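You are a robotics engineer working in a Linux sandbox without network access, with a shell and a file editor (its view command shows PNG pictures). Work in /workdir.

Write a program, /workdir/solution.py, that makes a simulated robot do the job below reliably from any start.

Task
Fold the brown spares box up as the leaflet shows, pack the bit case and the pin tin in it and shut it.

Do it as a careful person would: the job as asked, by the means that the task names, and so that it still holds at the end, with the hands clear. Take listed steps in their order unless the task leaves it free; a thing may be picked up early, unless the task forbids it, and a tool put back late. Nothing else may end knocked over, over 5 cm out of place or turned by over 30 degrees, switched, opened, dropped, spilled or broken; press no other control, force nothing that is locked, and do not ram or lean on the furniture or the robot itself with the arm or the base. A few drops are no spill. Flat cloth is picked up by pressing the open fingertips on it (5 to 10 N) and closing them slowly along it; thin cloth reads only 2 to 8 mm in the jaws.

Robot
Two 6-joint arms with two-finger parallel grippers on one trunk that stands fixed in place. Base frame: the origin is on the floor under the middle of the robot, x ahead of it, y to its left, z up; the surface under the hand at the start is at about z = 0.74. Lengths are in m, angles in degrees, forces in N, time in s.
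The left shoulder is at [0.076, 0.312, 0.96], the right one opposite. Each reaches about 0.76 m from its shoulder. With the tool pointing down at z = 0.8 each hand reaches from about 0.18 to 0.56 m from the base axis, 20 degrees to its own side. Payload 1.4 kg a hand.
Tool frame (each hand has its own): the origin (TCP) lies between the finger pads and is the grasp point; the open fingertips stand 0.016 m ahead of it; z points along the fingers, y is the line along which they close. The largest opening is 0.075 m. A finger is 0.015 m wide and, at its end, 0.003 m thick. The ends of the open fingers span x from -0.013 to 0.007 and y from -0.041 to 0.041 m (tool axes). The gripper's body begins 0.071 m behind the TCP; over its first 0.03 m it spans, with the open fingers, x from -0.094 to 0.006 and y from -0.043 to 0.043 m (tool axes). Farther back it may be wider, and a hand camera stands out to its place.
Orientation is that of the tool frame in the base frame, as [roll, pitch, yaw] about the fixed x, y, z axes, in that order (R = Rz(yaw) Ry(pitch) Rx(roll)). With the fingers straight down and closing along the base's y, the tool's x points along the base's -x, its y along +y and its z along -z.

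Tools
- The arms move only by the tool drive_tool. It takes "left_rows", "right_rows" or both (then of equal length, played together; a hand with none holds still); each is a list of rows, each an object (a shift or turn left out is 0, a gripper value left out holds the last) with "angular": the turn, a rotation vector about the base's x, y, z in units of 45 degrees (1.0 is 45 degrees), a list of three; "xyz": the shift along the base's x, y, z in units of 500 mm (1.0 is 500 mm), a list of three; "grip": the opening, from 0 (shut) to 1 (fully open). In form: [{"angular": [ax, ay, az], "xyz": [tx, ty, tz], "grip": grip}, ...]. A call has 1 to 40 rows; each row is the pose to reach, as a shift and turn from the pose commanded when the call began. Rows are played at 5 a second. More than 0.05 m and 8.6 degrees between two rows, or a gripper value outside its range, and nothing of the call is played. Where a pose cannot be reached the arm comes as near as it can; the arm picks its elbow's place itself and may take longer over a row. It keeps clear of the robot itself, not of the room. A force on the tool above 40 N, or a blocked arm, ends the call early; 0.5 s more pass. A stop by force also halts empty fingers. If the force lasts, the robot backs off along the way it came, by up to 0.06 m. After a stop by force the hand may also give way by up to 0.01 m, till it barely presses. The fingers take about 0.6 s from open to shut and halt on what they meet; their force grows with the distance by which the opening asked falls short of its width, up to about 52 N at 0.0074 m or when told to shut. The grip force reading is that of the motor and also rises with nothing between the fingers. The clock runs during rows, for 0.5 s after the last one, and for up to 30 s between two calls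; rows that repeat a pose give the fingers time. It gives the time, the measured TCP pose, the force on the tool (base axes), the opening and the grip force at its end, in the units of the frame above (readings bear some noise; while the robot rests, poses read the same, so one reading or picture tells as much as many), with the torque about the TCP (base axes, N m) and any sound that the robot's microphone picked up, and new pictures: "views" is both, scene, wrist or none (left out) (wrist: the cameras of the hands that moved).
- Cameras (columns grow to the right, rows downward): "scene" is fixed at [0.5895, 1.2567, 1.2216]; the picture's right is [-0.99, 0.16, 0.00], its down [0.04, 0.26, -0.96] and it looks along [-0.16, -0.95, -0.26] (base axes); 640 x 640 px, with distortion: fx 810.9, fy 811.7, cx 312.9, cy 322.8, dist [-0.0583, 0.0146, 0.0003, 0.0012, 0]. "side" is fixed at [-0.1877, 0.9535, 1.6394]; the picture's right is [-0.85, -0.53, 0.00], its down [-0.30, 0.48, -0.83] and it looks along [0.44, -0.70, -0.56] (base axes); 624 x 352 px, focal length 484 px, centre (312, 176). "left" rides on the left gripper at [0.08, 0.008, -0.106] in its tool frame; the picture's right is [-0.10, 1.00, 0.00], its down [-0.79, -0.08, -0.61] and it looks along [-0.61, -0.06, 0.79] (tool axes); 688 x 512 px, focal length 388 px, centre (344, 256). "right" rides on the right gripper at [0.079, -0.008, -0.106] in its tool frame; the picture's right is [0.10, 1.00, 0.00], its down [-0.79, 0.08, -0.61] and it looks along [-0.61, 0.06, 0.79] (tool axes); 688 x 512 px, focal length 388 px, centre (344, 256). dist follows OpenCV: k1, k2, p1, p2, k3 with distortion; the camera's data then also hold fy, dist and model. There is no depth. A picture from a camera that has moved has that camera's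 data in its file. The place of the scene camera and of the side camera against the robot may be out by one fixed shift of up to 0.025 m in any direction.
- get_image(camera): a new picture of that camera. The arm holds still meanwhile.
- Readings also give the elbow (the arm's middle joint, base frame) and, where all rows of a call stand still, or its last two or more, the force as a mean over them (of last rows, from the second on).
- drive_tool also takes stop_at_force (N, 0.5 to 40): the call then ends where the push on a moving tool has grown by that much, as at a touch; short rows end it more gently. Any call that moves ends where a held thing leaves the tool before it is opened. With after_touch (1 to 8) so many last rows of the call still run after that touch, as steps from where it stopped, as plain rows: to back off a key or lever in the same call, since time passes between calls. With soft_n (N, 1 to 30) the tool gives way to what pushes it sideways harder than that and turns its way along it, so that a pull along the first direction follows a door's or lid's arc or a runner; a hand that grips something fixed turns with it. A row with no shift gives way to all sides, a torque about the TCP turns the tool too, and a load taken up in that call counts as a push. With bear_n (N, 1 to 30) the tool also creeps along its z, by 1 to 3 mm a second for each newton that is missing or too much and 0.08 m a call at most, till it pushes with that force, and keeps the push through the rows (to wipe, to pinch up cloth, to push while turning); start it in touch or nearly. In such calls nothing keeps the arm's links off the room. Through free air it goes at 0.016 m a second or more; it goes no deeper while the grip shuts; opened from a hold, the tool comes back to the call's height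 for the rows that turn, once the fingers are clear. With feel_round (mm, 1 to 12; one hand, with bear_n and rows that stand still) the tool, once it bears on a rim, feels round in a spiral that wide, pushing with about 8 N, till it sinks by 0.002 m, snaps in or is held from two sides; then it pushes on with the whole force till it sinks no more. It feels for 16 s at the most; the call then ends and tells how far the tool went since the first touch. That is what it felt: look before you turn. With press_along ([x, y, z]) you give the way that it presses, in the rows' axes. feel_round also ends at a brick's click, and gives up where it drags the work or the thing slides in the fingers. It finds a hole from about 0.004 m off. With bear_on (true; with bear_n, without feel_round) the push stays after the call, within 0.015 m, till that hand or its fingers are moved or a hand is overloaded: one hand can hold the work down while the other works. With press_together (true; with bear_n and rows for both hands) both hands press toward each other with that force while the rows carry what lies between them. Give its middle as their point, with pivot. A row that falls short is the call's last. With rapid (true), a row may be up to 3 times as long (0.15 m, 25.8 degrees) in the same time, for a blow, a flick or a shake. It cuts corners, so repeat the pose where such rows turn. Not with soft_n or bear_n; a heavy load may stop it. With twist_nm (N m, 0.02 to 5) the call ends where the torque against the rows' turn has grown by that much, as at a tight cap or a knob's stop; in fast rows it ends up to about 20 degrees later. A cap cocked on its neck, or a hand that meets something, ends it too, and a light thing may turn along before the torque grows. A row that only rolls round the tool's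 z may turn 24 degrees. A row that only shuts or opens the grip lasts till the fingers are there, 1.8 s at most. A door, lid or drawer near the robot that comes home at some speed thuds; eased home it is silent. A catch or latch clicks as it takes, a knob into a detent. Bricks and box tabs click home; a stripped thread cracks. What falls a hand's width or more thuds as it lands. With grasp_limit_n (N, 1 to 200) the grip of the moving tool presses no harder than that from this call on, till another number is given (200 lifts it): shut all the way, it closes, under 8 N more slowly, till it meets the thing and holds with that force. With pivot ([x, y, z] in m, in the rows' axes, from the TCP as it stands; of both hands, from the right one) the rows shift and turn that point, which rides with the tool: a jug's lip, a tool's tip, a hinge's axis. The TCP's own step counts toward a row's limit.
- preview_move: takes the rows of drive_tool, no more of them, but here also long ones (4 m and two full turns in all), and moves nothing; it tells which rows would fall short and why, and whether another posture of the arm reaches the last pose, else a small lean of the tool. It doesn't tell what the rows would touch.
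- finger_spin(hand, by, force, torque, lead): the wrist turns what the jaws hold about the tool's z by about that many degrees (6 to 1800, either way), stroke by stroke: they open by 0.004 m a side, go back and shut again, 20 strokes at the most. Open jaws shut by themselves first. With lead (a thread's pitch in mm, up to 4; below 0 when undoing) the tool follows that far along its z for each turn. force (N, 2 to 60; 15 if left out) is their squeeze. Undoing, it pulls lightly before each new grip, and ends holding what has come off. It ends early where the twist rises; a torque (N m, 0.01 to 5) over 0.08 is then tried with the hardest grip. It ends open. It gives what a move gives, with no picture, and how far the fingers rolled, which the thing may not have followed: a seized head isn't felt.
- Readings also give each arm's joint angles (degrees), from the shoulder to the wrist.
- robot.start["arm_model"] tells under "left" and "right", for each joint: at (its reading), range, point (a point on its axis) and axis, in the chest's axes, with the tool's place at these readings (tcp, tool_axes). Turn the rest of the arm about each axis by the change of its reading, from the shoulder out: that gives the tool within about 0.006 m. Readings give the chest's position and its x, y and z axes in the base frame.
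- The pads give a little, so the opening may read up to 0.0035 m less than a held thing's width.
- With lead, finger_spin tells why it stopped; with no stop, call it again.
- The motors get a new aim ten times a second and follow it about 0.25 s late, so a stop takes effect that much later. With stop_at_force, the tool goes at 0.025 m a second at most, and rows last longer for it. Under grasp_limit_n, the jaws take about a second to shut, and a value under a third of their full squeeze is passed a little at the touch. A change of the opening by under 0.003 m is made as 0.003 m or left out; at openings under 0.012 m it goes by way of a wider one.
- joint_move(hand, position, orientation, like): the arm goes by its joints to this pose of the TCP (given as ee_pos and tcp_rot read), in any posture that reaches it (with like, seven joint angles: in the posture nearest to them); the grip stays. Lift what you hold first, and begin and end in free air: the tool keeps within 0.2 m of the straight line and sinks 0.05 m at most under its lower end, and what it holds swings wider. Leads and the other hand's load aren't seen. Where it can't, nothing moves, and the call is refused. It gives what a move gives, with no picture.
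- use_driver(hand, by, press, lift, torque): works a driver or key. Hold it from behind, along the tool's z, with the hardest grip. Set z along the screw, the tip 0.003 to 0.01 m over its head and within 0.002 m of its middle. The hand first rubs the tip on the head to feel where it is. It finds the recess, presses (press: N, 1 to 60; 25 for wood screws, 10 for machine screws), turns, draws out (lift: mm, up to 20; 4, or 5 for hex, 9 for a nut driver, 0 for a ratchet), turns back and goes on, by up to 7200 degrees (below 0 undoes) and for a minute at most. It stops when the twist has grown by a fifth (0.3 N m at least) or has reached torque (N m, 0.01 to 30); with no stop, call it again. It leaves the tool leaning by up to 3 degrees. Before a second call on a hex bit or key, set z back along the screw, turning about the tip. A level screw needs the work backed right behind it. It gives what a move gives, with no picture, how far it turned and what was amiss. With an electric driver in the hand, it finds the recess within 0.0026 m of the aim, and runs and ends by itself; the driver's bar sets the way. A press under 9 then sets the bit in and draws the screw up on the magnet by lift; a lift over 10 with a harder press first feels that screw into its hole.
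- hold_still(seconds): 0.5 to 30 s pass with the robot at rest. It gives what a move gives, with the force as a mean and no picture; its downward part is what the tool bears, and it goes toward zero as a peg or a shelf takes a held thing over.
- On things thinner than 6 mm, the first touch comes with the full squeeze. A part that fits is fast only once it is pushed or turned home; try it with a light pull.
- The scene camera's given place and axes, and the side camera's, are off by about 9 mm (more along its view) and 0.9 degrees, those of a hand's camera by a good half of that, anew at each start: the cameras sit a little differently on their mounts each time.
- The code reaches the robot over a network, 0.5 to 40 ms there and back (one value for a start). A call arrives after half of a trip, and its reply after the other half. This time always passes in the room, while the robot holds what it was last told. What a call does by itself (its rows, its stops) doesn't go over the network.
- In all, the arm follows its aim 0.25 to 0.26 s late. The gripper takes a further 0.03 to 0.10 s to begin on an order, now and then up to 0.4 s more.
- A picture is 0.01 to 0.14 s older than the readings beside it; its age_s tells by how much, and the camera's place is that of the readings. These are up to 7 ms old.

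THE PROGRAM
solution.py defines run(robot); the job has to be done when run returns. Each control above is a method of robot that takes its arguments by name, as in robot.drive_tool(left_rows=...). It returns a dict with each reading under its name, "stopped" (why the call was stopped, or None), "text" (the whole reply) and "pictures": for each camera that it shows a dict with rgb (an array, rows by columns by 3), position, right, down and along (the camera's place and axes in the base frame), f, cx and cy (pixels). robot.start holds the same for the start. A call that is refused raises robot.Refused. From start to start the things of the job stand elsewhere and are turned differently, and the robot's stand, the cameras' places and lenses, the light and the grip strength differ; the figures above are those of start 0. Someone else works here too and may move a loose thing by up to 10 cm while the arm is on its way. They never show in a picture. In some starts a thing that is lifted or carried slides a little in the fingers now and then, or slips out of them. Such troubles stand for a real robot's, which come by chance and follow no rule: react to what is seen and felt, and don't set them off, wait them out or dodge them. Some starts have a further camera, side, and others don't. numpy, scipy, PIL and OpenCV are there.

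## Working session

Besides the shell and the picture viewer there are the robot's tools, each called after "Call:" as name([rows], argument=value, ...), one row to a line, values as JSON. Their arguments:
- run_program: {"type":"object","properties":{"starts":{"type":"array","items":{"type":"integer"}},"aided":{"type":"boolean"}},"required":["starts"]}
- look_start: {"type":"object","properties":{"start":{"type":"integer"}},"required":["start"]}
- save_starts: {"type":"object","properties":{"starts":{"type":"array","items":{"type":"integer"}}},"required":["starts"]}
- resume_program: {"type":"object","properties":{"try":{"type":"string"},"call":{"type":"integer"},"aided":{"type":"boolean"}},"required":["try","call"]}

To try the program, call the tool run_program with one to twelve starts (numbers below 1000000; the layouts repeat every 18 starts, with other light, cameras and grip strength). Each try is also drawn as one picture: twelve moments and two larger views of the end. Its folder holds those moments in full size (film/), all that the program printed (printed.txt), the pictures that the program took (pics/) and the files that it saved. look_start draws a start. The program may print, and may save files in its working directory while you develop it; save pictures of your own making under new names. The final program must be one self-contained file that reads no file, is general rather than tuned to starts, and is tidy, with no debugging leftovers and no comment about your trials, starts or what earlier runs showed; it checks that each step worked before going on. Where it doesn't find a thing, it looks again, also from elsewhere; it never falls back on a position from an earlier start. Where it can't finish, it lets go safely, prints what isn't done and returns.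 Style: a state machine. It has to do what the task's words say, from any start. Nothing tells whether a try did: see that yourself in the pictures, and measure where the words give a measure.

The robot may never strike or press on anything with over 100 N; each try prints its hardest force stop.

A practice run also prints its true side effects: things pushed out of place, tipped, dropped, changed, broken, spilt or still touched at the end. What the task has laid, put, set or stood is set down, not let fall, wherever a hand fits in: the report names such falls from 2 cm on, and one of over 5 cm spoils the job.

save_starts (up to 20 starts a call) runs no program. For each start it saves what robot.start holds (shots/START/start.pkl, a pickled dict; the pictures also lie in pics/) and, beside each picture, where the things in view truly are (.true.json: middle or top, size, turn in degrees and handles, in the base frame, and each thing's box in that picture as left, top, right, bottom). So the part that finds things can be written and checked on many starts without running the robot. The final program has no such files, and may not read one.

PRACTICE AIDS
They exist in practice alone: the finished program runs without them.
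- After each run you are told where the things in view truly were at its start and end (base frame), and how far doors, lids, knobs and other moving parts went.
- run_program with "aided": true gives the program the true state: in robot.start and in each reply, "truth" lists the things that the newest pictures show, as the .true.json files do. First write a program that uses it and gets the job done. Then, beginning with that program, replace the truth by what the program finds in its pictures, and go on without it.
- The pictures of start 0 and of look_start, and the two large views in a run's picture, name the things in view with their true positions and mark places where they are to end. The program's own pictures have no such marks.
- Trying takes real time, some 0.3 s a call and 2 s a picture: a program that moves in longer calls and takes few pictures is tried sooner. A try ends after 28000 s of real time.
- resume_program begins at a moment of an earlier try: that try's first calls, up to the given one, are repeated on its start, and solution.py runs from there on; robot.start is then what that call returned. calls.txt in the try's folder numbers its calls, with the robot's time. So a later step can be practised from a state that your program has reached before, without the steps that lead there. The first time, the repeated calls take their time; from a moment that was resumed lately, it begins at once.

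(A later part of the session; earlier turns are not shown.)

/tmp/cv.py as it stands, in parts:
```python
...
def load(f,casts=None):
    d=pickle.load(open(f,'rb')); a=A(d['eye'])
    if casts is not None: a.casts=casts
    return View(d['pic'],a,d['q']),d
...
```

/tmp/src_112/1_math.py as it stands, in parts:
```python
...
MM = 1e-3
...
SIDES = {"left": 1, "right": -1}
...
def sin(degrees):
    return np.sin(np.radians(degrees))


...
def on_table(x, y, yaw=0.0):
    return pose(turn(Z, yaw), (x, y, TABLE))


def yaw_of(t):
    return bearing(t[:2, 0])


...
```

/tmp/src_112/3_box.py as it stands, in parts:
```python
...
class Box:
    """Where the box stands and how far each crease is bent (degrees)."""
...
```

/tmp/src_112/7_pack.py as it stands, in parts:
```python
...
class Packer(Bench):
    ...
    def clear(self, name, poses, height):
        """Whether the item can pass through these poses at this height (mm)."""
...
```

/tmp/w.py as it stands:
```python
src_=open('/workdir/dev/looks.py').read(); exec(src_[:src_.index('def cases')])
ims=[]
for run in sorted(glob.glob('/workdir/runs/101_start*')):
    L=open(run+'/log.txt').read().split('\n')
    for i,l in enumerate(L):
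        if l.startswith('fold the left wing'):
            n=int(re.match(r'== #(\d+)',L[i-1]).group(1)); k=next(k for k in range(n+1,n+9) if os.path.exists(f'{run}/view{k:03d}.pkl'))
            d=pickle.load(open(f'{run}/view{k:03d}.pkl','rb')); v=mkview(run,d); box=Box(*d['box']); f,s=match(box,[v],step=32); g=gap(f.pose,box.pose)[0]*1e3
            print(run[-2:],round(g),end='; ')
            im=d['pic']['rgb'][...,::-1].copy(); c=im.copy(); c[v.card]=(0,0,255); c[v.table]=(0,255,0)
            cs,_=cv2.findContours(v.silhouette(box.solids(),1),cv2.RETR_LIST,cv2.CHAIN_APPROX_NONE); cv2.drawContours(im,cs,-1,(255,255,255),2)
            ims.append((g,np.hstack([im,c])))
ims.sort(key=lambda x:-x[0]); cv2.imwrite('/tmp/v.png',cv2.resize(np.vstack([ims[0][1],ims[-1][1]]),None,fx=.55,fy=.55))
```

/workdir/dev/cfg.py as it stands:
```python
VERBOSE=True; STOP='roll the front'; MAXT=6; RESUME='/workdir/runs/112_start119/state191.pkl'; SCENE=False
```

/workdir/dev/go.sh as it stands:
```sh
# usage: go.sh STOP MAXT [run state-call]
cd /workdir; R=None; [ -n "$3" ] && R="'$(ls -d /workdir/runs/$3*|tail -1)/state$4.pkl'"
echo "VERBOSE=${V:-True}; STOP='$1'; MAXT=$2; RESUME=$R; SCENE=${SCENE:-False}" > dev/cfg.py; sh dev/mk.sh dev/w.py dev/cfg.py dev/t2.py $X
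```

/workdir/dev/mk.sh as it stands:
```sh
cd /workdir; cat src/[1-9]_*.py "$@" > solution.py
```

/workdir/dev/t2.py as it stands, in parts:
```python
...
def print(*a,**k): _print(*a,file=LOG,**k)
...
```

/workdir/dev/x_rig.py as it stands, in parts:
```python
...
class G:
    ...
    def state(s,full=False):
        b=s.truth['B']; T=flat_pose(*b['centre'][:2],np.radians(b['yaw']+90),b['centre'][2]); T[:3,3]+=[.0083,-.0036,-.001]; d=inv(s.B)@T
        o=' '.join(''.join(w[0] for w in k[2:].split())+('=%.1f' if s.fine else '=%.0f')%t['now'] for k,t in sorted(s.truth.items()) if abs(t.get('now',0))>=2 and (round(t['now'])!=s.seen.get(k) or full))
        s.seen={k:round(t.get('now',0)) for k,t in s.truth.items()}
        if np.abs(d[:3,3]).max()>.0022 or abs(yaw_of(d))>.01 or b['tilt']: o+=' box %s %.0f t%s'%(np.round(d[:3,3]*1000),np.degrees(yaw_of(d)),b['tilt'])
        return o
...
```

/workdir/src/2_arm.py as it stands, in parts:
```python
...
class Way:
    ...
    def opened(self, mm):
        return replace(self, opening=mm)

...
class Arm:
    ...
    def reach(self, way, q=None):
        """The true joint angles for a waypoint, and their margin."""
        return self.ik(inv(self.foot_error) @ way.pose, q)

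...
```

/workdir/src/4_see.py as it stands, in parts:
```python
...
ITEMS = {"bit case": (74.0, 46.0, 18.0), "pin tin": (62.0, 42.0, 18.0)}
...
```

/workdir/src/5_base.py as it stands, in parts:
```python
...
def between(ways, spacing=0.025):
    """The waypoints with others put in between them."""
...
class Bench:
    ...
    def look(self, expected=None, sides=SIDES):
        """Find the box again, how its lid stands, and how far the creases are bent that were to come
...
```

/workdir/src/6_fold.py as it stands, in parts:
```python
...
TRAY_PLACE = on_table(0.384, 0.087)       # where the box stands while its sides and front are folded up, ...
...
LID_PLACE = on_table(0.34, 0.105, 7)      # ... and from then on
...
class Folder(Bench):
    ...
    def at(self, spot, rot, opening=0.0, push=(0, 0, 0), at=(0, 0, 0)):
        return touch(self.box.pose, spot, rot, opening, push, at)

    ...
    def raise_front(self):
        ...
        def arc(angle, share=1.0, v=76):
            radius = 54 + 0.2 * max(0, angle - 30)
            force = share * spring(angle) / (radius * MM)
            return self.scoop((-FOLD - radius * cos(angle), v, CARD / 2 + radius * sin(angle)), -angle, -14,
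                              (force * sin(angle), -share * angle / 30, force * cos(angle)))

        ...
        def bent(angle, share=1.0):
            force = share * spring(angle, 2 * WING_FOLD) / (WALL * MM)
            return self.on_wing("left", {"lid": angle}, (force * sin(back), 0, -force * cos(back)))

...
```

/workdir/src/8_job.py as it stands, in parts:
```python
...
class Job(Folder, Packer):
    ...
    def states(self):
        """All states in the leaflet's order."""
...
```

Call:
resume_program(try="runs/112_start119", call=191, aided=true)

```text
start 119: the program ran to its end; ended at 579 s after 109 calls; force stops 0; side effects: none; picture: runs/113_start119/film.png
truly, at the start (base frame, m): brown spares box middle [0.457, 0.059, 0.741], turned 163.0 degrees; bit case middle [0.609, -0.18, 0.749], turned 4.0 degrees; brown spares box inside top [0.456, 0.057, 0.743], turned 163.0 degrees; pin tin middle [0.635, 0.152, 0.749], turned 112.0 degrees; brown spares box right front ear middle [0.375, 0.174, 0.741], turned to -0.0 degrees (shut 90.0, open 0.0); brown spares box right side middle [0.349, 0.092, 0.741], turned to 0.0 degrees (shut 90.0, open 0.0); brown spares box wall top middle [0.489, 0.162, 0.741], turned to -0.0 degrees (shut 90.0, open 0.0); brown spares box front wall middle [0.482, 0.138, 0.741], turned to -0.0 degrees (shut 90.0, open 0.0); brown spares box inner wall middle [0.496, 0.185, 0.741], turned to 0.0 degrees (shut 90.0, open 0.0); brown spares box right back ear middle [0.325, 0.013, 0.741], turned to 0.0 degrees (shut 90.0, open 0.0); brown spares box back wall middle [0.432, -0.021, 0.741], turned to -0.0 degrees (shut 90.0, open 0.0); brown spares box right lid wing middle [0.31, -0.067,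 0.741], turned to 0.0 degrees (shut 90.0, open 0.0); brown spares box left front ear middle [0.59, 0.106, 0.741], turned to -0.0 degrees (shut 90.0, open 0.0); brown spares box left side middle [0.565, 0.025, 0.741], turned to 0.0 degrees (shut 90.0, open 0.0); brown spares box lid middle [0.409, -0.095, 0.741], turned to -0.0 degrees (shut 90.0, open 0.0); box leaflet middle [0.626, -0.468, 0.873], turned -93.0 degrees
truly, at the end (base frame, m): brown spares box middle [0.385, 0.094, 0.741], turned -92.0 degrees; bit case middle [0.609, -0.18, 0.749], turned 4.0 degrees; brown spares box inside top [0.387, 0.094, 0.743], turned -92.0 degrees; pin tin middle [0.343, 0.396, 0.749], turned 111.0 degrees; brown spares box right side middle [0.383, -0.002, 0.763], turned to 78.9 degrees (shut 90.0, open 0.0); brown spares box left side middle [0.388, 0.19, 0.763], turned to 77.9 degrees (shut 90.0, open 0.0); brown spares box left front ear middle [0.328, 0.165, 0.768], turned to 88.3 degrees (shut 90.0, open 0.0); brown spares box right front ear middle [0.324, 0.026, 0.768], turned to 86.7 degrees (shut 90.0, open 0.0); brown spares box right back ear middle [0.441, 0.02, 0.767], turned to 91.5 degrees (shut 90.0, open 0.0); brown spares box left back ear middle [0.445, 0.164, 0.768], turned to 90.7 degrees (shut 90.0, open 0.0); brown spares box inner wall middle [0.271, 0.097, 0.789], turned to 0.2 degrees (shut 90.0, open 0.0); brown spares box wall top middle [0.289, 0.096, 0.773], turned to 0.5 degrees (shut 90.0, open 0.0); brown spares box front wall middle [0.308, 0.096, 0.756], turned to 42.0 degrees (shut 90.0, open 0.0); brown spares box back wall middle [0.469, 0.091, 0.741], turned to 0.0 degrees (shut 90.0, open 0.0); brown spares box right lid wing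 middle [0.546, -0.014, 0.742], turned to 1.1 degrees (shut 90.0, open 0.0); brown spares box left lid wing middle [0.552, 0.192, 0.742], turned to 0.7 degrees (shut 90.0, open 0.0)
truly, parts that move: brown spares box right front ear turns from 90 (shut) to 0 (open) degrees: -0 at the start, -5.1 to 154 on the way, 86.7 at the end; brown spares box right side turns from 90 (shut) to 0 (open) degrees: 0 at the start, -0.1 to 136.9 on the way, 78.9 at the end; brown spares box wall top turns from 90 (shut) to 0 (open) degrees: -0 at the start, -0.2 to 0.9 on the way, 0.5 at the end; brown spares box front wall turns from 90 (shut) to 0 (open) degrees: -0 at the start, -0.1 to 78.2 on the way, 42 at the end; brown spares box inner wall turns from 90 (shut) to 0 (open) degrees: 0 at the start, 0 to 0.3 on the way, 0.2 at the end; brown spares box right back ear turns from 90 (shut) to 0 (open) degrees: 0 at the start, -5.1 to 162.2 on the way, 91.5 at the end; brown spares box back wall turns from 90 (shut) to 0 (open) degrees: -0 at the start, -0.5 to 1 on the way, 0 at the end; brown spares box right lid wing turns from 90 (shut) to 0 (open) degrees: 0 at the start, 0 to 1.1 on the way, 1.1 at the end
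calls 300 real 320 troubles 1 == #300 t=579 real=320 bc [ 618.8 -186.7] err[4.2 1.5] 1 pt [353.8 399. ] err[8.2 1.7] 1
```

```bash
cd /workdir; cut -c1-220 runs/113*/log.txt | head -70
```

```text
== #191 t=335 real=0 bc [ 618.8 -186.7] err[4.2 1.5] 1 pt [353.9 400.9] err[9.9 1. ] 1
lift the right side
  #192 r [ -1.1 -64.9  68. ] F[0 1 0] w74.7/0 l [ -0.8 169.3 128.8] F[1 0 0] w0.0/41  box[2 -2 -1]
  #194 r [ -1.3 -63.9  15.9] F[1 0 0] w74.7/0  box[2 -2 -1]
  #195 r [ -0.8 -67.9  -0.1] F[-1  5 23] w74.1/0  box[2 -2 -1]
  #196 r [ -1.4 -68.6   0.9] F[-1 -2 21] w72.0/12 rs=10 box[2 -2 -1]
  #197 r [ -2.5 -71.1  -0.6] F[-2 -3 21] w52.2/6 rs=48 box[2 -2 -1]
  #198 r [  0.9 -65.9  58. ] F[1 2 0] w75.0/0 rs=22 box[2 -1 -1]
   refine 414 0.94
  #201 t=356 saw [387.7  94.3] -2.4 box[2 -2 -1] rs=24/22 
== #201 t=356 real=25 bc [ 618.8 -186.7] err[4.2 1.5] 1 pt [353.8 400.7] err[9.8 1.1] 1
fold the right side up
  #202 r [  -0.2 -129.3   70.4] F[1 0 0] w0.0/41 l [-0.7 -6.1 80.1] F[0 0 1] w0.0/41  box[2 -2 -1]
  #204 r [  -0.5 -150.6   25. ] F[1 1 0] w0.0/40 l [-2.6 -5.8 21. ] F[0 0 1] w0.0/40  box[2 -2 -1]
  #205 r [  -0.3 -138.2    5.8] F[-1 -3  2] w0.0/40 l [-3.3 -4.5  7.6] F[-2  2 24] w0.0/40  box[2 -2 -1]
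  #206 r [  -0.2 -110.    29.6] F[ 0 -3 -1] w0.0/41 rs=62 box[2 -2 -1]
  #207 r [ -1.5 -77.1  23.8] F[-1 -6  6] w0.0/41 rbe=-5 rfe=-5 rs=137 box[2 -2 -1]
  #208 r [  -0.9 -120.9   61. ] F[1 0 0] w0.0/41 rbe=-1 rfe=-1 rs=78 box[2 -2 -1]
  #209 r [  -0.7 -120.5  129.4] F[ 1  0 -1] w0.0/41 l [-1.1 -6.4 72.2] F[ 0  1 -1] w0.0/40  box[2 -2 -1]
   refine 430 0.94
  #212 t=382 saw [388.2  93.2] -2.6 box[1 -1 -0] rs=79/78 
== #212 t=382 real=53 bc [ 618.8 -186.7] err[4.2 1.5] 1 pt [354.6 398.1] err[7.1 1.2] 2
fold the left ears in
  #213 l [ -0.9 149.3 110.5] F[0 0 0] w0.0/41 r [ -1.  -50.1  80.9] F[1 0 1] w0.0/40  box[1 -1 -0]
  #215 r [ -1.  -50.1  80.8] F[ 1  0 -1] w0.0/41  box[1 -1 -0]
  #216 r [ -1.8 -49.4  15. ] F[0 1 1] w0.0/40  box[1 -1 -0]
  #217 r [ -1.9 -53.5   2.8] F[ 0  0 22] w0.0/40  box[1 -1 -0]
  #218 l [ 85.9 113.3  14.6] F[-1  1  0] w0.0/41  box[1 -1 -0]
  #219 l [65.6 62.5 19.6] F[ 3  1 -1] w50.7/0 lbe=96 ls=86 box[1 -1 -0]
  #220 l [31.9 66.1 17.7] F[ 2 -1  1] w57.9/0 lbe=145 ls=78 box[1 -1 -0]
  #221 l [33.8 76.7 17.7] F[ 1  1 -1] w15.9/1 lbe=161 ls=86 box[1 -1 -0]
  #222 l [73.3 68.  79.2] F[0 0 0] w50.7/0 lbe=91 ls=75 box[1 -1 -0]
  #223 l [-94.7 118.   13.9] F[0 0 0] w0.0/41  box[1 -1 -0]
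  #224 l [-28.2  70.4  23.4] F[ 0 -1  1] w0.0/41 lfe=157 ls=72 box[1 -1 -0]
  #225 l [-92.2  70.8  80.1] F[ 0  0 -1] w0.0/41 lfe=89 box[1 -1 -0]
  #226 l [ 0.4 91.2 31.2] F[0 3 0] w0.0/41 ls=92 box[1 -1 -0]
  #227 l [  0.4 129.4  88.3] F[ 0  0 -1] w0.0/41 ls=78 box[1 -1 -0]
  #228 r [ -2.  -49.4  71.1] F[1 0 0] w0.0/41  box[1 -1 -0]
   refine 445 0.95
  #231 t=433 saw [387.6  91.1] -3.0 box[2 1 0] ls=75/78 lfe=90/89 lbe=92/91 
== #231 t=433 real=124 bc [ 618.8 -186.7] err[4.2 1.5] 1 pt [354.4 398.6] err[7.6 1.2] 1
fold the right ears in
  #232 r [  -1.  -150.3  108.6] F[1 0 1] w0.0/41 l [-1.1 48.6 80.8] F[ 0 -1  1] w0.0/41  box[2 1 0]
  #234 l [-1.2 48.6 80.8] F[0 1 1] w0.0/41  box[2 1 0]
  #235 l [-1.  48.5 17.1] F[0 1 0] w0.0/41  box[2 1 0]
  #236 l [-2.4 50.4  7.6] F[-1  1 25] w0.0/41  box[2 1 0]
  #237 r [  88.6 -114.9   14.4] F[0 0 0] w0.0/40  box[2 1 0]
  #238 r [ 66.5 -61.8  24.2] F[3 1 1] w51.6/0 rbe=100 rs=86 box[2 1 0]
  #239 r [ 32.8 -68.2  16.5] F[ 2  3 -1] w57.6/0 rbe=147 rs=79 box[2 1 0]
  #240 r [ 33.5 -79.3  17.3] F[-1 -1  0] w15.9/0 rbe=162 rs=86 box[2 1 0]
  #241 r [ 72.8 -68.3  78.3] F[ 0 -1 -1] w50.7/0 rbe=92 rs=75 box[2 1 0]
  #242 r [ -94.  -117.3   12.4] F[1 0 0] w0.0/40  box[2 1 0]
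  #243 r [-30.6 -74.5  22.8] F[-1  1  1] w0.0/41 rfe=154 rs=71 box[2 1 0]
  #244 r [-93.2 -69.5  78.2] F[ 0  0 -1] w0.0/41 rfe=87 box[2 1 0]
  #245 r [ -0.9 -93.3  32.8] F[-1 -3  0] w0.0/41 rs=92 box[2 1 0]
  #246 r [  -1.2 -129.9   88. ] F[0 0 0] w0.0/40 rs=79 box[2 1 0]
  #247 l [-3.7 48.3 73.2] F[ 0  0 -1] w0.0/41  box[2 1 0]
   refine 494 0.89
  #250 t=485 saw [388.   91.3] -2.6 box[1 1 -0] rs=84/79 rfe=87/87 rbe=91/92 
== #250 t=485 real=194 bc [ 618.8 -186.7] err[4.2 1.5] 1 pt [354.1 397.5] err[6.6 1.9] 1
fold the front up
  #251 r [ -0.4 -94.2  77.2] F[0 0 1] w30.0/0 l [-116.3  114.2   75. ] F[0 0 1] w75.0/0  box[1 1 -0]
  #253 r [ -2.8 -94.   17. ] F[1 0 0] w30.0/0 l [-115.8  114.4   16.6] F[ 0 -1  0] w75.0/0  box[1 1 -0]
  #254 r [ -2.3 -93.8  17. ] F[0 0 1] w2.1/53 rs=84 box[2 0 -0]
  #255 r [  1.5 -95.7  36.2] F[0 1 0] w2.1/53 l [-115.3  115.    12.1] F[-1 -1  0] w75.0/0 rs=66 box[3 3 -0] t6
  #256 l [-117.6   74.5   10.9] F[0 1 0] w75.0/0  box[3 3 -0] t6
  #257 r [ -1.8 -93.5  23.1] F[ 0 -1 -1] w2.1/52 rs=86 box[3 0 -0] t3
  #258 r [ -1.2 -93.1  23.7] F[-1 -1  0] w30.0/0 rs=79 box[3 0 -0] t3
  #259 r [ -2.  -94.   90.1] F[ 0  0 -1] w30.0/0  box[3 0 -0] t3
  #260 r [-13.4 -24.6  79.9] F[1 1 0] w0.0/40  box[3 0 -0] t3
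```

```bash
cd /workdir && cut -c1-240 runs/113*/log.txt | tail -n +70
```

```text
  #260 r [-13.4 -24.6  79.9] F[1 1 0] w0.0/40  box[3 0 -0] t3
  #261 r [-14.8 -24.6  16. ] F[1 0 1] w0.0/41  box[3 0 -0] t4
  #262 r [-18.  -30.6   0.4] F[ 0 -1 26] w0.0/41 fw=22 box[3 0 -0]
  #262 l [-116.4   76.9    7.1] F[ 2  1 -2] w75.0/0  box[3 0 -0]
  trouble: the left hand cannot reach
  #264 l [-116.7   58.2   39.1] F[0 0 0] w75.0/0  box[3 0 -0]
  #265 l [-108.7   88.2   95.6] F[ 0  0 -1] w75.0/0 fw=8 box[3 0 -0]
  #267 r [-16.5 -20.1  12.7] F[0 0 0] w15.9/0  box[6 -1 -0]
  #268 r [-17.7 -43.4  76.3] F[ 0  0 -1] w15.9/0  box[6 -1 -0]
   refine 458 0.92
  #271 t=520 saw [392.6  89.3] -3.1 box[2 1 0] front=9/8 
== #271 t=520 real=238 bc [ 618.8 -186.7] err[4.2 1.5] 1 pt [354.2 398.1] err[7.2 1.6] 1
put the box in place
  #273 l [-11.9  95.5  87.3] F[ 0 -1  0] w29.7/0  box[2 1 0]
  #275 l [-11.4  95.8  23.9] F[0 0 0] w29.7/0  box[2 1 0]
  #276 l [-12.3  96.   22.9] F[ 0 -1  1] w2.1/53 ls=75 box[1 0 0]
  #277 l [-23.1  93.5  23.2] F[1 1 2] w2.1/52  box[-4 -0 3]
  #278 l [-9.8 95.6 23.3] F[1 0 0] w30.0/0  box[4 2 0]
  #279 l [-11.1  96.3  92.1] F[ 0  0 -1] w30.0/0  box[4 2 0]
   refine 486 0.85
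  #282 t=538 saw [387.1  90.8] 0.3 box[1 -1 -0]  
== #282 t=538 real=258 bc [ 618.8 -186.7] err[4.2 1.5] 1 pt [354.  398.7] err[7.9 1.7] 1
fold the front up
  #283 r [  0.2 -93.   78.5] F[ 1 -1  0] w30.0/0 l [-115.5  114.4   74.4] F[1 1 0] w75.0/0  box[1 -1 -0]
  #285 r [ -0.4 -93.3  16.3] F[ 1  0 -1] w30.0/0 l [-115.8  115.4   15.8] F[-1 -1  0] w75.0/0  box[1 -1 -0]
  #286 r [ -1.1 -93.5  15.1] F[0 0 1] w2.1/54 rs=84 box[1 2 -0]
  #287 r [  1.5 -95.4  35.9] F[0 1 0] w2.1/53 l [-114.6  114.7   12.1] F[0 0 1] w75.0/0 rs=65 box[3 3 -0] t5
  #288 l [-117.9   76.7   10.6] F[ 1  1 -1] w75.0/0  box[3 3 -0] t5
  #289 r [ -0.3 -93.4  23. ] F[-1 -1  0] w2.1/53 rs=85 box[5 0 -1] t1
  #290 r [ -0.2 -92.9  22.6] F[0 0 0] w30.0/0 rs=79 box[4 -1 -0] t2
  #291 r [  0.5 -93.8  90.7] F[2 2 0] w30.0/0  box[5 -1 -0] t2
  #292 r [-13.  -24.6  79.4] F[1 0 0] w0.0/40  box[5 -1 -0] t2
  #293 r [-13.5 -25.   16.5] F[0 0 0] w0.0/41  box[5 -1 -0] t2
  #294 r [-16.  -30.8   0.9] F[-1 -1 27] w0.0/41 fw=17 box[5 -1 -1]
  #295 l [-75.5  81.   56.5] F[-3  3 -1] w75.0/0 fw=78 ls=79 box[8 -3 -3]
  #296 l [  0.3 170.1 110.2] F[ 2  0 -1] w0.0/40 fw=42 box[8 -3 -3]
  #297 r [-12.4 -25.7  71.8] F[ 0 -1  0] w0.0/41  box[8 -2 -3]
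   refine 407 0.94
  #300 t=579 saw [394.1  87.4] -2.6 box[1 2 -0] front=41/42 
== #300 t=579 real=320 bc [ 618.8 -186.7] err[4.2 1.5] 1 pt [353.8 399. ] err[8.2 1.7] 1
```

```bash
cd /workdir && cat dev/dry2.py | head -80
```

```text
# kinematic dry run of the whole machine on a saved start
import sys,glob,json,pickle,time
exec(''.join(open(f).read() for f in sorted(glob.glob('/workdir/src/[1-9]_*.py'))))
np.set_printoptions(linewidth=200,suppress=True,precision=1)
def truth(s):
    T={}
    for f in glob.glob(f'/workdir/shots/{s}/pics/*.true.json'):
        for t in json.load(open(f))['things']: T[t['name']]=t
    return T
import os
if 'TP' in os.environ: TRAY_PLACE=on_table(*eval(os.environ['TP']))
if 'LP' in os.environ: LID_PLACE=on_table(*eval(os.environ['LP']))
class R: pass
def dry(s,verbose=True,shift=None):
    r=R(); r.start=pickle.load(open(f'/workdir/shots/{s}/start.pkl','rb')); J=Job(r); T=truth(s)
    b=T['brown spares box']; J.box=Box(on_table(*b['centre'][:2],b['yaw']+90)); J.calibrated=True
    for n in ITEMS: J.items[n]=on_table(*T[n]['centre'][:2],T[n]['yaw']) if n in T else on_table(.45,.4)
    e=pickle.load(open('/workdir/dev/easels.pkl','rb')).get(s%18,(.6,-.55,-90)); e=dict(centre=e[:2],yaw=e[2]); E=on_table(*e['centre'][:2],e['yaw']+90)
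    x,y=MAP_FROM[:,None,None]+np.indices(MAP_SHAPE)*CELL
    J.room=distance_to(footprint([apply(E,np.array(list(product((-.1,.3),(-.21,.21),(0,)))))])|(x>max(.65,max(w[0,3] for w in J.items.values())+.06)))
    easel=cKDTree(apply(E,np.array([(-.1+.58*z+d,y,z) for z in np.arange(0,.27,.01) for y in np.arange(-.21,.211,.01) for d in (0,.03,.06)])))
    for h in SIDES: J.rig[h].way=parked(h); J.rig[h].aim=J.rig[h].ik(parked(h).pose)[0]
    st={}; zone=[]; clock=[0]
    def low(k,v):
        if v<st.get(k,(9e9,))[0]: st[k]=(v,st['n'])
    def play(paths,speed=.1,spin=35,hold=.2,**k):
        st['n']=st.get('n',0)+1; rows=J.rig.rows(paths,speed,spin); n=len(next(iter(rows.values()))); clock[0]+=n/5+hold+.5
        for i in range(n):
            for h in paths:
                A=J.rig[h]; w=rows[h][i]; q,m=A.reach(w,A.aim); A.way=w; A.aim=q if m>-60 else A.aim; low(h[0]+'m',m)
            if i%2 and i<n-1: continue
            P={h:J.rig[h].way.hull() for h in SIDES}
            low('gap',cKDTree(P['left']).query(P['right'])[0].min()*1e3)
            for h in paths:
                A=J.rig[h]; jp=A.chain(A.aim)[2]; low('fore',easel.query(np.vstack([np.linspace(jp[i],jp[i+1],10) for i in (2,3,4)]))[0].min()*1e3-38)
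                p=P[h]; low('easel',easel.query(p)[0].min()*1e3); lo=p[p[:,2]<PLATFORM[1]]
                if len(lo): low('deck',(lo[:,0].min()-PLATFORM[0])*1e3)
                low('z',(p[:124,2].min()-TABLE)*1e3); low('wall',(0.65-p[:,0].max())*1e3)
                if st.get('fold'): zone.append(apply(inv(J.box.pose),p[p[:,2]<TABLE+.026]))
                if st.get('travel'): low('air',st['travel'].query(p)[0].min()*1e3)
        J.rig.clicks+=k.get('grasp_limit_n')==24
    J.play=J.rig.play=play
    def travel(ways):
        rt={h:J.route(h,w) for h,w in ways.items()}; st['vias']=st.get('vias',0)+sum(len(x)-2 for x in rt.values())
        play({h:x[:1] for h,x in rt.items()},.2,hold=-.5); st['n']-=1; st['travel']=J.obstacles(); play({h:x[1:] for h,x in rt.items()},.2); st['travel']=None
    J.travel=J.approach=travel
    def look(exp=None,sides=SIDES):
        J.box=J.box.bent(exp or {}); travel({h:next(J.lookouts(h)) for h in sides})
    J.reached=lambda h:np.array([-63. if J.rig[h].way.opening==0 or h=='right' else 0,0,0]); J.look=look; J.sight=lambda *a:0
    J.grip=lambda h,*a:play({h:[J.rig[h].way.opened(0)]},hold=.6)
    def carry(name,h,ways,into_box=False):
        play({h:ways[:2]+[w.opened(45) for w in ways[2:]]+[ways[-1].up(70)]}); J.items[name]=ways[-1].pose@inv(ways[1].pose)@J.items[name]; J.items[name][2,3]=TABLE; st['did']='carry %s %s %.0f'%(h,J.items[name][:2,3]*1000,yaw_of(J.items[name]))
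    def tow(name,h,ways):
        play({h:ways}); J.items[name]=ways[2].pose@inv(ways[1].pose)@J.items[name]; st['did']='tow %s %s'%(h,J.items[name][:2,3]*1000)
    J.carry,J.tow=carry,tow
    for h in SIDES: J.rig[h].opening=69
    tries=Counter()
    while state:=next((x for x in J.states() if not x.done),None):
        tries[state.name]+=1; st.clear(); t0=time.time(); st['fold']=not state.name.startswith(('move','pack','put','shut'))
        if tries[state.name]>4: print('STUCK',state.name); break
        try: state.action(); look(state.angles)
        except Trouble as t: print(s,state.name,'TROUBLE',t); break
        if shift is not None and state.name.startswith('put'): J.box=J.box.at(J.box.pose@shift)
        bad=min(st.get('lm',(99,))[0],st.get('rm',(99,))[0])<1 or st['gap'][0]<15 or st['easel'][0]<15 or st['fore'][0]<10 or st.get('deck',(9,))[0]<0 or st.get('air',(9,))[0]<6
        if verbose or bad or 'did' in st: print(s,'!!'*int(bad),state.name[:24],st.get('did',''),' '.join('%s=%.0f#%d'%(k,*v) for k,v in sorted(st.items()) if isinstance(v,tuple) and v[0]<{'lm':12,'rm':12}.get(k,30)),'vias',st['vias'],'t%.0f cpu%.1f'%(clock[0],time.time()-t0))
    return np.vstack(zone+[np.zeros((1,3))])*1e3
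if __name__=='__main__':
    for s in sys.argv[2:]:
        z=dry(int(s),sys.argv[1]=='v')
        if sys.argv[1]=='v': print(cv2.approxPolyDP(cv2.convexHull(z[:,:2].astype('f4')),6,True)[:,0].round().tolist())
```

```bash
cd /workdir && cat > dev/marg.py <<'E'
# least joint margin of each folding step for box offsets
import sys,glob,pickle
exec(''.join(open(f).read() for f in sorted(glob.glob('/workdir/src/[1-9]_*.py'))))
class R: pass
r=R(); r.start=pickle.load(open('/workdir/shots/1/start.pkl','rb'))
def margins(off,only=None):
    J=Job(r); J.box=Box(TRAY_PLACE); J.calibrated=True; st={}; out={}
    for n in ITEMS: J.items[n]=on_table(.35,.42 if n[0]=='p' else -.3)
    def play(paths,speed=.1,spin=35,hold=.2,**k):
        st['n']=st.get('n',0)+1
        for h in paths:
            A=J.rig[h]
            for w in between([A.way]+paths[h])[1:] if not k.get('jump') else paths[h]:
                q,m=A.reach(w,None if k.get('jump') else A.aim); A.way=w; A.aim=q if m>-60 else A.aim
                if m<st.get('m',(99,))[0]:
                    rd=q; j=np.argmin(np.minimum(rd-A.limits[:,0],A.limits[:,1]-rd)); st['m']=(m,h[0]+str(st['n'])+'j'+str(j))
        J.rig.clicks+=k.get('grasp_limit_n')==24
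    J.play=J.rig.play=play; J.travel=J.approach=lambda ways:play({h:[w] for h,w in ways.items()},jump=1)
    J.look=lambda exp=None,sides=0:setattr(J,'box',J.box.bent(exp or {}))
    J.reached=lambda h:np.array([-63. if J.rig[h].way.opening==0 or h=='right' else 0,0,0])
    J.grip=lambda h,*a:play({h:[J.rig[h].way.opened(0)]})
    J.placing=lambda f:iter(())
    for h in SIDES: J.rig[h].opening=69; J.rig[h].squeeze=9
    while state:=next((x for x in J.states() if not x.done and not x.name.startswith('pack')),None):
        P=LID_PLACE if J.latched else TRAY_PLACE
        J.box=J.box.at(on_table(P[0,3]+off[0]*MM,P[1,3]+off[1]*MM,yaw_of(P)+off[2])); st.clear()
        state.action(); J.look(state.angles); out[state.name]=st['m']
        if only and only in state.name: break
    return out
if __name__=='__main__':
    offs=[(0,0,0),(12,0,0),(-12,0,0),(0,12,0),(0,-12,0),(0,0,4),(0,0,-4)]
    res=[margins(o) for o in offs]; print(' '*24,*['%-12s'%','.join(map(str,o)) for o in offs])
    for k in res[0]: print('%-24s'%k[:24],*['%-12s'%('%.0f %s'%x[k]) for x in res])
E
time python3 dev/marg.py
```

```text
                         0,0,0        12,0,0       -12,0,0      0,12,0       0,-12,0      0,0,4        0,0,-4      
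lift the left side       40 l6j3      38 l6j3      41 l6j3      40 l6j3      39 l6j3      40 r1j3      39 l1j3     
fold the left side up    43 l5j2      47 l5j2      40 l5j2      44 l5j2      43 l5j2      39 l5j2      48 l5j2     
lift the right side      11 r5j3      8 r5j3       14 r6j3      6 r5j3       15 r6j3      12 r5j3      10 r5j3     
fold the right side up   47 r3j2      50 r3j2      44 r3j2      48 r3j2      46 r3j2      51 r1j3      43 r3j2     
fold the left ears in    10 l10j5     10 l10j5     10 l10j5     6 l10j5      14 l10j5     14 l12j2     3 l10j5     
fold the right ears in   25 r9j3      22 r9j3      28 r9j3      23 r9j3      27 r9j3      21 r9j3      28 r9j3     
fold the front up        4 l12j3      1 l12j3      6 l12j3      2 l12j3      6 l12j3      11 l12j3     -2 l12j3    
roll the front over unti 18 l8j2      18 l8j2      18 l8j2      18 l8j2      18 l8j2      18 l8j2      18 l8j2     
fold the back up         21 l9j2      21 l9j2      21 l9j2      21 l9j2      21 l9j2      21 l9j2      21 l9j2     
crease the lid           9 l6j3       9 l6j3       9 l6j3       9 l6j3       9 l6j3       9 l6j3       9 l6j3      
fold the left wing in    12 l1j3      11 l1j3      13 l1j3      9 l1j3       16 l1j3      20 r1j3      5 l1j3      
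fold the right wing in   15 l1j3      14 l1j3      17 l1j3      12 l1j3      19 l1j3      23 l1j3      8 l1j3      
fold the flap in         2 l9j3       2 l9j3       2 l9j3       2 l9j3       2 l9j3       2 l9j3       2 l9j3      
shut the lid             19 l13j3     16 l7j3      16 l3j2      18 l13j3     19 l3j2      15 l3j2      15 l13j3    
real	0m5.072s
user	0m4.832s
sys	0m0.177s
```

```bash
cd /workdir && for r in runs/105_* runs/107_* runs/112_*; do [ -f $r/log.txt ] && echo "${r##*t} $(grep '^cal' $r/log.txt | tail -1 | cut -c14-)"; done; grep -h -o "hand out of reach.*" runs/10[5-9]_*/log.txt runs/112_*/log.txt | cut -c1-200 | head -30; grep -c "cannot reach" runs/10[5-9]_*/log.txt runs/112_*/log.txt | grep -v ':0'
```

```text
100 mean 0.68 18 [ -3.1   4.8 -11.3] [-0.8 -0.3 -0.6  4.  -1.4  3. ] [ 2.4  3.7 -7.9] [-2.   1.5 -2.7] [-0.6 -0.2 -0.1  0.9 -3.6  1. ] [-2.3 -4.   2.1]
101 mean 0.64 16 [-0.7 -1.5  3.3] [-0.2 -0.5  0.3 -3.2 -1.5  0.9] [-1.2 -1.8  4.5] [ 2.1 -7.1 -4.9] [-0.2  0.3  0.3 -1.8  2.  -0.2] [1.  2.1 7.9]
102 mean 0.68 16 [-0.3 -8.   9.3] [ 0.4 -0.  -0.5 -1.5 -1.  -1.8] [-5.1 -0.2  1.6] [-2.9  0.9  7.5] [-0.1 -0.6 -0.   2.8  2.7  0.6] [5.  0.4 1.1]
103 mean 0.80 17 [-0.7  6.5  3.6] [ 0.2 -0.1  0.2 -2.   0.9  4.9] [-5.2  1.3 -0.5] [-1.3 -4.9  8.5] [-0.3 -0.3  0.   1.6  0.3  1.1] [ 4.7 -1.2  0.8]
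104 mean 0.80 16 [-2.1 -2.1 -2.9] [ 0.1  0.2 -0.1  1.6  2.4  1.1] [ 0.4 -2.7 -1.5] [ 2.1 -2.5  6.8] [ 0.1 -0.8  0.6 -0.3 -0.7 -2.7] [-0.4  2.5 -0.6]
105 mean 0.72 17 [ 4.1  2.2 -0.5] [-0.2  0.  -0.6  2.5 -0.1 -2.3] [ 0.3 -0.9 -1.2] [ 1.3 -3.9 -5.5] [-0.2 -0.7  0.5  1.  -0.2 -0.3] [-0.1  0.8 -0.9]
106 mean 0.81 18 [ 7.   1.2 -1.9] [ 0.2 -0.4 -0.4 -0.7  1.8 -1.1] [ 0.2 -0.7  2.1] [-0.4  1.6  9.1] [ 0.2 -0.1 -0.2 -1.6  0.   1.8] [-0.6  0.5  1.6]
107 mean 0.59 17 [ 0.8 -2.4 -1. ] [-0.4 -0.1 -0.1  0.8 -0.6 -0.3] [ 5.9 -0.1  2.9] [-6.8  3.1 -1.9] [ 0.1 -0.8 -0.3 -1.4  0.9  3.8] [-5.9  0.1 -0.2]
108 mean 0.75 18 [ 1.2  5.7 -8.4] [ 0.1  0.  -1.   3.4  0.8 -1.8] [ 0.5 -0.7 -1.9] [  7.3   0.9 -15.9] [ 0.2 -0.7  0.1  1.8  0.9  0.3] [-0.3  0.6 -0.8]
109 mean 0.84 17 [-5.9  2.8  3.9] [ 0.2  0.1 -0.6 -2.8  0.6 -0.7] [-3.6 -0.4  0.8] [-1.2  2.6  3.2] [-0.1 -0.3 -0.2 -0.9  1.   2.6] [3.  0.5 0.7]
110 mean 0.78 17 [ 5.2 -7.9 11.8] [-0.1 -0.6  0.5 -1.6  0.2 -0.4] [-5.1  2.3  2.7] [1.8 3.5 1.2] [-0.5  0.  -0.2  1.3 -2.1  5.5] [ 5.  -2.6 -2.1]
111 mean 0.57 16 [ 0.8 -4.1 -3.6] [-0.1  0.2 -0.2 -2.1  0.9  1.8] [-3.1  1.   2. ] [ 4.3  0.7 -5.7] [-0.3 -0.2 -0.6 -0.3 -1.4  1. ] [ 2.5 -1.2 -1.6]
100 mean 0.77 18 [ -3.    4.8 -10.9] [-0.8 -0.4 -0.5  3.9 -1.4  3.1] [ 2.4  3.6 -7.2] [-2.   1.5 -2.8] [-0.6 -0.2  0.   0.7 -3.5  0.9] [-2.3 -3.8  2.3]
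101 mean 0.67 16 [-0.8 -1.4  3.1] [-0.2 -0.5  0.3 -3.2 -1.5  1. ] [-1.3 -1.7  4.3] [ 2.1 -7.1 -4.8] [-0.3  0.2  0.3 -1.8  2.  -0.3] [1.  2.  7.4]
102 mean 0.69 16 [-0.1 -7.9  8.8] [ 0.4  0.  -0.4 -1.6 -1.  -1.8] [-5.1 -0.1  1.6] [-3.   1.   7.8] [-0.1 -0.6 -0.1  2.8  2.6  0.7] [5.  0.3 1.3]
107 mean 0.54 16 [ 0.9 -2.6 -0.8] [-0.4 -0.   0.   0.6 -0.6 -0.4] [6.  0.8 4.2] [-7.   1.7  0.5] [ 0.2 -1.  -0.1 -1.4  1.1  3.9] [-6.1 -0.7  1. ]
112 mean 0.95 16 [ 2.  -2.3 -7.9] [ 0.1  0.  -0.4  0.8  0.3  0.1] [ 2.5  0.1 -0.4] [ 0.3  3.  10.1] [ 0.3 -0.2 -0.  -1.3  0.5 -4.4] [-2.5 -0.2  2.6]
113 mean 0.75 18 [ 3.  -1.3  5.1] [-0.3  0.1  0.2  1.1 -0.8 -2.3] [ 6.4 -0.3 -1.5] [-0.6  5.  -2.3] [ 0.3 -0.5 -0.2 -1.4  1.1  3. ] [-6.3  0.2 -1.3]
114 mean 0.77 18 [-0.3 -5.2 10.4] [ 0.3 -0.2  0.  -1.   1.7  1.8] [-5.8 -0.1  0.1] [-2.3 -3.4 -4.1] [-0.3 -0.4 -0.5  2.6 -0.7  0.9] [ 5.5  0.1 -3.4]
115 mean 0.71 15 [-4.1 -1.1  2.3] [ 0.2 -0.5 -0.3 -2.9 -2.5 -1.5] [-10.5   0.8   0.1] [-4.5  0.4  6.7] [-0.7  0.2 -0.4  5.   1.2 -2. ] [10.3 -0.2  1.6]
116 mean 0.66 17 [-0.8 -4.2 -6.9] [-0.  -0.5  0.2 -1.6  0.1  0.1] [-0.4  0.7  0.7] [ 4.1 -0.   1.4] [-0.  -0.3  0.1 -1.3 -0.5 -0.4] [ 0.  -0.8  2.4]
117 mean 0.69 17 [-2.9 -3.4 -1.7] [ 0.2 -0.5 -0.6 -1.8 -0.6 -1.6] [-3.3 -0.2  0.8] [-1.5  0.9 -8.9] [-0.1 -0.2 -0.2  0.7  0.9 -1.6] [ 3.2  0.4 -1.1]
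118 mean 0.76 18 [1.9 0.1 4.6] [-0.8 -0.2 -0.4  3.6 -1.3  2.7] [ 2.1  3.3 -3.8] [ 3.3 -0.9  6.2] [-0.6 -0.1  0.2  0.7 -3.6  0.6] [-2.1 -3.6  1.4]
79 mean 0.72 17 [-2.6 -5.2 -6.9] [ 0.3 -0.3 -0.5 -2.7 -2.4 -1. ] [-11.5   0.2   0.6] [-7.1  3.9 -6. ] [-0.7 -0.4 -0.3  5.5  1.  -1.9] [11.3  0.4 -4. ]
119 mean 0.84 17 [-0.6  0.2 -6.8] [-0.3 -0.4  0.5 -3.4 -1.5  1.9] [-1.6 -1.6  5.3] [ 4.6 -5.6  4.1] [-0.4  0.2 -0.1 -1.4  2.1 -0.6] [1.2 1.8 5.8]
121 mean 0.61 12 [ 2.6  1.2 -7.8] [ 0.4 -0.2  0.2 -1.9  0.9  5.6] [-5.8  1.9  0.8] [  0.8   1.1 -10.1] [-0.2 -0.2  0.2  1.3  0.2  1.3] [ 5.3 -1.9  2.1]
122 mean 0.82 18 [1.1 0.4 1.5] [ 0.1  0.4 -0.2  1.6  2.3  2. ] [ 0.8 -1.8 -0.9] [-3.  -0.3  8.7] [ 0.1 -0.7  0.5 -0.3 -0.7 -3. ] [-0.8  1.5 -0.5]
123 mean 0.67 17 [ 0.6 -1.6 -6.5] [-0.2  0.  -0.4  2.4 -0.2 -1.9] [ 0.2 -1.5 -0.9] [0.7 4.5 3.4] [-0.2 -0.6  0.4  1.1 -0.3 -0.3] [-0.1  1.4 -0.9]
124 mean 0.75 18 [-0.8 -0.2 -4.1] [ 0.2 -0.9  0.2 -0.9  1.7 -1. ] [ 0.3 -0.3  0.9] [ 4.4 -1.   0.2] [ 0.2  0.1 -0.4 -1.5  0.1  2.4] [-0.6  0.1  2.3]
125 mean 0.63 18 [ 3.3 -6.  -5.6] [-0.5 -0.  -0.3  0.9 -0.6 -0.5] [ 6.  -0.2  2.8] [ 6.4 -8.9  8.6] [ 0.1 -0.5 -0.5 -1.5  0.9  2.9] [-5.9  0.2  1.5]
126 mean 0.72 17 [-4.8 -3.6 -7.9] [ 0.1 -0.  -0.4  2.8  0.8 -1.5] [ 0.4 -1.8 -0.1] [ 2.   0.9 -0.9] [ 0.1 -0.5 -0.   1.8  0.9  0.4] [-0.3  1.9  0.4]
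127 mean 0.85 15 [ 0.3 -0.7  1.7] [-0.  -0.1 -0.4 -2.9  0.5 -1.4] [-3.5 -2.7  0.4] [  3.2  -4.9 -10.7] [-0.3 -0.1 -0.3 -0.9  1.   2.2] [3.2 2.7 2. ]
128 mean 0.71 17 [-0.2 -4.8  2.7] [-0.1 -0.6  0.4 -1.5  0.1  0.4] [-4.9  3.1  1.2] [-0.3 -0.5 -1.3] [-0.6  0.1 -0.2  1.3 -2.   5.3] [ 4.7 -3.3 -1.7]
129 mean 0.69 15 [-3.1 -6.9 -2.2] [-0.1  0.2 -0.3 -2.1  0.9  2.1] [-3.3  1.6  2.7] [ 6.3 -0.1  0.4] [-0.4  0.  -0.3 -0.8 -1.4  0.3] [ 2.8 -1.8  4. ]
133 mean 0.71 16 [-3.3  2.4  3.8] [ 0.3 -0.6 -0.1 -3.  -2.5 -1.8] [-11.4  -0.6  -0.4] [2.3 1.6 4.4] [-0.7 -0.3 -0.5  5.6  1.2 -2.1] [11.2  1.1 -3.4]
hand out of reach, approached as far as the arm can: row 25 (row 25: the arm would meet the other arm; short by 0.004 m and 6.0 degrees)']
hand out of reach, approached as far as the arm can: row 20 (row 20: the arm would meet the robot's body; short by 0.003 m and 0.0 degrees)"]
hand out of reach, approached as far as the arm can: row 1 (row 1: the arm would meet the robot's body; short by 0.005 m and 1.0 degrees)"]
hand out of reach, approached as far as the arm can: row 1 (row 1: the arm would meet the robot's body; short by 0.005 m and 1.0 degrees)"]
hand out of reach, approached as far as the arm can: row 1 (row 1: the arm would meet the robot's body; short by 0.005 m and 1.0 degrees)"]
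hand out of reach, approached as far as the arm can: row 20 (row 20: joint 4 at its end (1 is at the shoulder); short by 0.005 m and 1.0 degrees)']
hand out of reach, approached as far as the arm can: row 25 (row 25: the arm would meet the other arm; short by 0.003 m and 5.0 degrees)']
hand out of reach, approached as far as the arm can: row 10 (row 10: joint 4 at its end (1 is at the shoulder); short by 0.009 m and 2.0 degrees)']
hand out of reach, approached as far as the arm can: row 10 (row 10: joint 4 at its end (1 is at the shoulder); short by 0.006 m and 1.0 degrees)']
hand out of reach, approached as far as the arm can: row 25 (row 25: the arm would meet the other arm; short by 0.002 m and 4.0 degrees)']
hand out of reach, approached as far as the arm can: row 1 (row 1: the arm can't take that pose from this posture; short by 0.0 m and 3.0 degrees)"]
hand out of reach, approached as far as the arm can: row 7 (row 7: the arm would meet the robot's body; short by 0.018 m and 2.0 degrees)"]
hand out of reach, approached as far as the arm can: row 25 (row 25: the arm would meet the other arm; short by 0.003 m and 5.0 degrees)']
hand out of reach, approached as far as the arm can: row 10 (row 10: joint 4 at its end (1 is at the shoulder); short by 0.006 m and 1.0 degrees)']
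hand out of reach, approached as far as the arm can: row 1 (row 1: the arm would meet the robot's body; short by 0.007 m and 1.0 degrees)"]
hand out of reach, approached as far as the arm can: row 1 (row 1: the arm would meet the robot's body; short by 0.01 m and 2.0 degrees)"]
hand out of reach, approached as far as the arm can: row 24 (row 24: the arm would meet the robot's body; short by 0.003 m and 0.0 degrees)"]
hand out of reach, approached as far as the arm can: row 1 (row 1: the arm would meet the robot's body; short by 0.009 m and 2.0 degrees)"]
hand out of reach, approached as far as the arm can: row 1 (row 1: the arm would meet the robot's body; short by 0.009 m and 2.0 degrees)"]
hand out of reach, approached as far as the arm can: row 1 (row 1: the arm would meet the robot's body; short by 0.009 m and 2.0 degrees)"]
hand out of reach, approached as far as the arm can: row 1 (row 1: the arm can't take that pose from this posture; short by 0.0 m and 3.0 degrees)"]
hand out of reach, approached as far as the arm can: row 25 (row 25: the arm would meet the other arm; short by 0.002 m and 4.0 degrees)']
hand out of reach, approached as far as the arm can: row 20 (row 20: joint 4 at its end (1 is at the shoulder); short by 0.005 m and 1.0 degrees)']
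```

```bash
cd /workdir && python3 - <<'E'
def sub(f,a,b):
    s=open(f).read(); assert s.count(a)==1,(f,a,s.count(a)); open(f,'w').write(s.replace(a,b))
sub('src/6_fold.py','''            radius = 54 + 0.2 * max(0, angle - 30)
''','''            radius, lean = 54 + 0.2 * max(0, angle - 30), np.interp(angle, (50, 90), (-14, -9))
''')
sub('src/6_fold.py','''radius * sin(angle)), -angle, -14,''','''radius * sin(angle)), -angle, lean,''')
E
python3 dev/marg.py | grep -E 'front|^  '; grep -h -A14 '^fold the front up' runs/112_*/log.txt | grep -E 'fw=|front=' | cut -c1-120 | head -40
```

```text
                         0,0,0        12,0,0       -12,0,0      0,12,0       0,-12,0      0,0,4        0,0,-4      
fold the front up        13 l13j3     11 l13j3     15 l13j3     11 l13j3     15 l13j3     19 l13j3     7 l13j3     
roll the front over unti 18 l8j2      18 l8j2      18 l8j2      18 l8j2      18 l8j2      18 l8j2      18 l8j2     
  #168 r [-19.6 -27.9   1.9] F[ 0  1 26] w0.0/38 fw=17 box[1 -0 0]
  #169 l [-72.9  82.   54.1] F[-3  3 -2] w74.9/0 fw=83 lfe=88 box[4 -2 -2]
  #170 fw=45 lfe=84 box[4 -2 -2]
  #174 t=352 saw [386.   82.8] 0.5 box[1 0 0] front=47/45 
  #166 r [-19.2 -31.5  -0.1] F[-1 -1 26] w0.0/42 fw=20 box[2 -1 -1]
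  #167 l [-73.4  78.9  55.5] F[-3  3 -1] w75.0/2 fw=91 lfe=91 ls=82 rfe=91 box[3 -1 -1]
  #168 fw=50 lfe=85 ls=78 rfe=89 box[3 -1 -1]
  #172 t=353 saw [388.9  87.2] -1.9 box[-0 0 -0] front=50/49 
  #194 r [-17.3 -29.1  -0.4] F[ 1  0 23] w0.0/42 fw=17 box[-1 1 1]
  #195 l [-74.5  82.4  48.8] F[-4  2 -3] w75.0/0 fw=87 lfe=89 ls=85 rfe=89 box[3 -1 -1]
  #196 fw=47 lfe=85 ls=78 rfe=86 box[3 -1 -1]
  #200 t=393 saw [388.6  82.7] -2.5 box[-0 2 1] front=47/47 
  #190 r [-19.7 -32.2  -1.1] F[-1 -1 26] w0.0/43 fw=20 box[2 1 -1]
  #191 l [-74.9  81.   54.7] F[-4  3 -2] w75.0/0 fw=86 lfe=89 ls=86 box[4 0 -2]
  #192 fw=46 lfe=85 ls=78 box[4 0 -2]
  #196 t=393 saw [385.8  93.6] -1.1 box[3 0 -0] front=47/46 
  #181 r [-17.8 -30.1   1.7] F[ 0 -1 26] w0.0/38 fw=17 box[3 -2 0]
  #182 l [-72.2  80.1  54.8] F[-4  3 -2] w75.0/1 fw=91 lfe=92 ls=82 rfe=92 box[3 -2 -1]
  #183 fw=50 lfe=87 ls=79 rfe=89 box[3 -2 -1]
  #187 t=368 saw [389.6  85.1] 1.6 box[-1 -1 -1] front=48/50 
  #180 r [-18.4 -30.7   0.2] F[-1 -1 25] w0.0/40 fw=17 box[-1 -1 0]
  #181 l [-75.9  81.6  48.9] F[-4  3 -3] w74.9/0 fw=90 lfe=90 ls=87 rfe=90 box[1 -1 -1]
  #182 fw=49 lfe=86 ls=78 rfe=88 box[1 -1 -1]
  #186 t=376 saw [385.   85.2] -3.3 box[-1 2 1] front=48/49 
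  #191 r [-17.5 -30.3  -0.5] F[-3 -1 25] w0.0/42 fw=14 box[1 -4 0]
  #192 l [-72.6  79.7  53.4] F[-3  3 -2] w74.9/1 fw=86 lfe=88 box[1 -4 0]
  #193 fw=46 lfe=85 box[1 -4 0]
  #197 t=393 saw [387.4  83.8] -1.4 box[1 -0 1] front=46/46 
  #205 t=404 saw [393.3  79.8] 0.3 box[-0 1 0] rs=89/88 front=43/46 
  #168 r [-18.9 -29.8  -0.4] F[ 0  0 24] w0.0/44 fw=23 box[2 1 -0]
  #169 l [-73.   82.8  55.2] F[-4  3 -2] w75.0/0 fw=91 lfe=91 ls=80 rfe=91 box[2 -0 -0]
  #170 fw=50 lfe=85 ls=78 rfe=87 box[2 -0 -0]
  #174 t=351 saw [379.9  82.9] -0.6 box[1 -1 0] front=51/50 
  #168 r [-17.9 -30.4   0.7] F[ 0  0 27] w0.0/39 fw=20 box[2 2 -0]
  #169 l [-73.1  82.9  53.5] F[-4  3 -2] w75.0/0 fw=91 lfe=94 ls=84 rfe=92 wt=2 box[3 1 -1]
  #170 fw=50 lfe=85 ls=79 rfe=88 box[3 1 -1]
  #174 t=357 saw [387.2  91.7] -2.1 box[-0 1 0] front=51/50 
  #168 r [-20.3 -26.9  -0.6] F[ 0  0 24] w0.0/41 fw=19 box[2 -2 -1]
  #169 l [-70.6  80.4  54.4] F[-2  3 -1] w74.9/0 fw=86 lfe=88 box[2 -2 -1]
  #170 fw=46 lfe=84 box[2 -2 -1]
```

```bash
cd /workdir && V=False sh dev/go.sh '' 12; awk 'length>120' src/*.py; cp -r src /tmp/src_114
```

```text
(no output)
```

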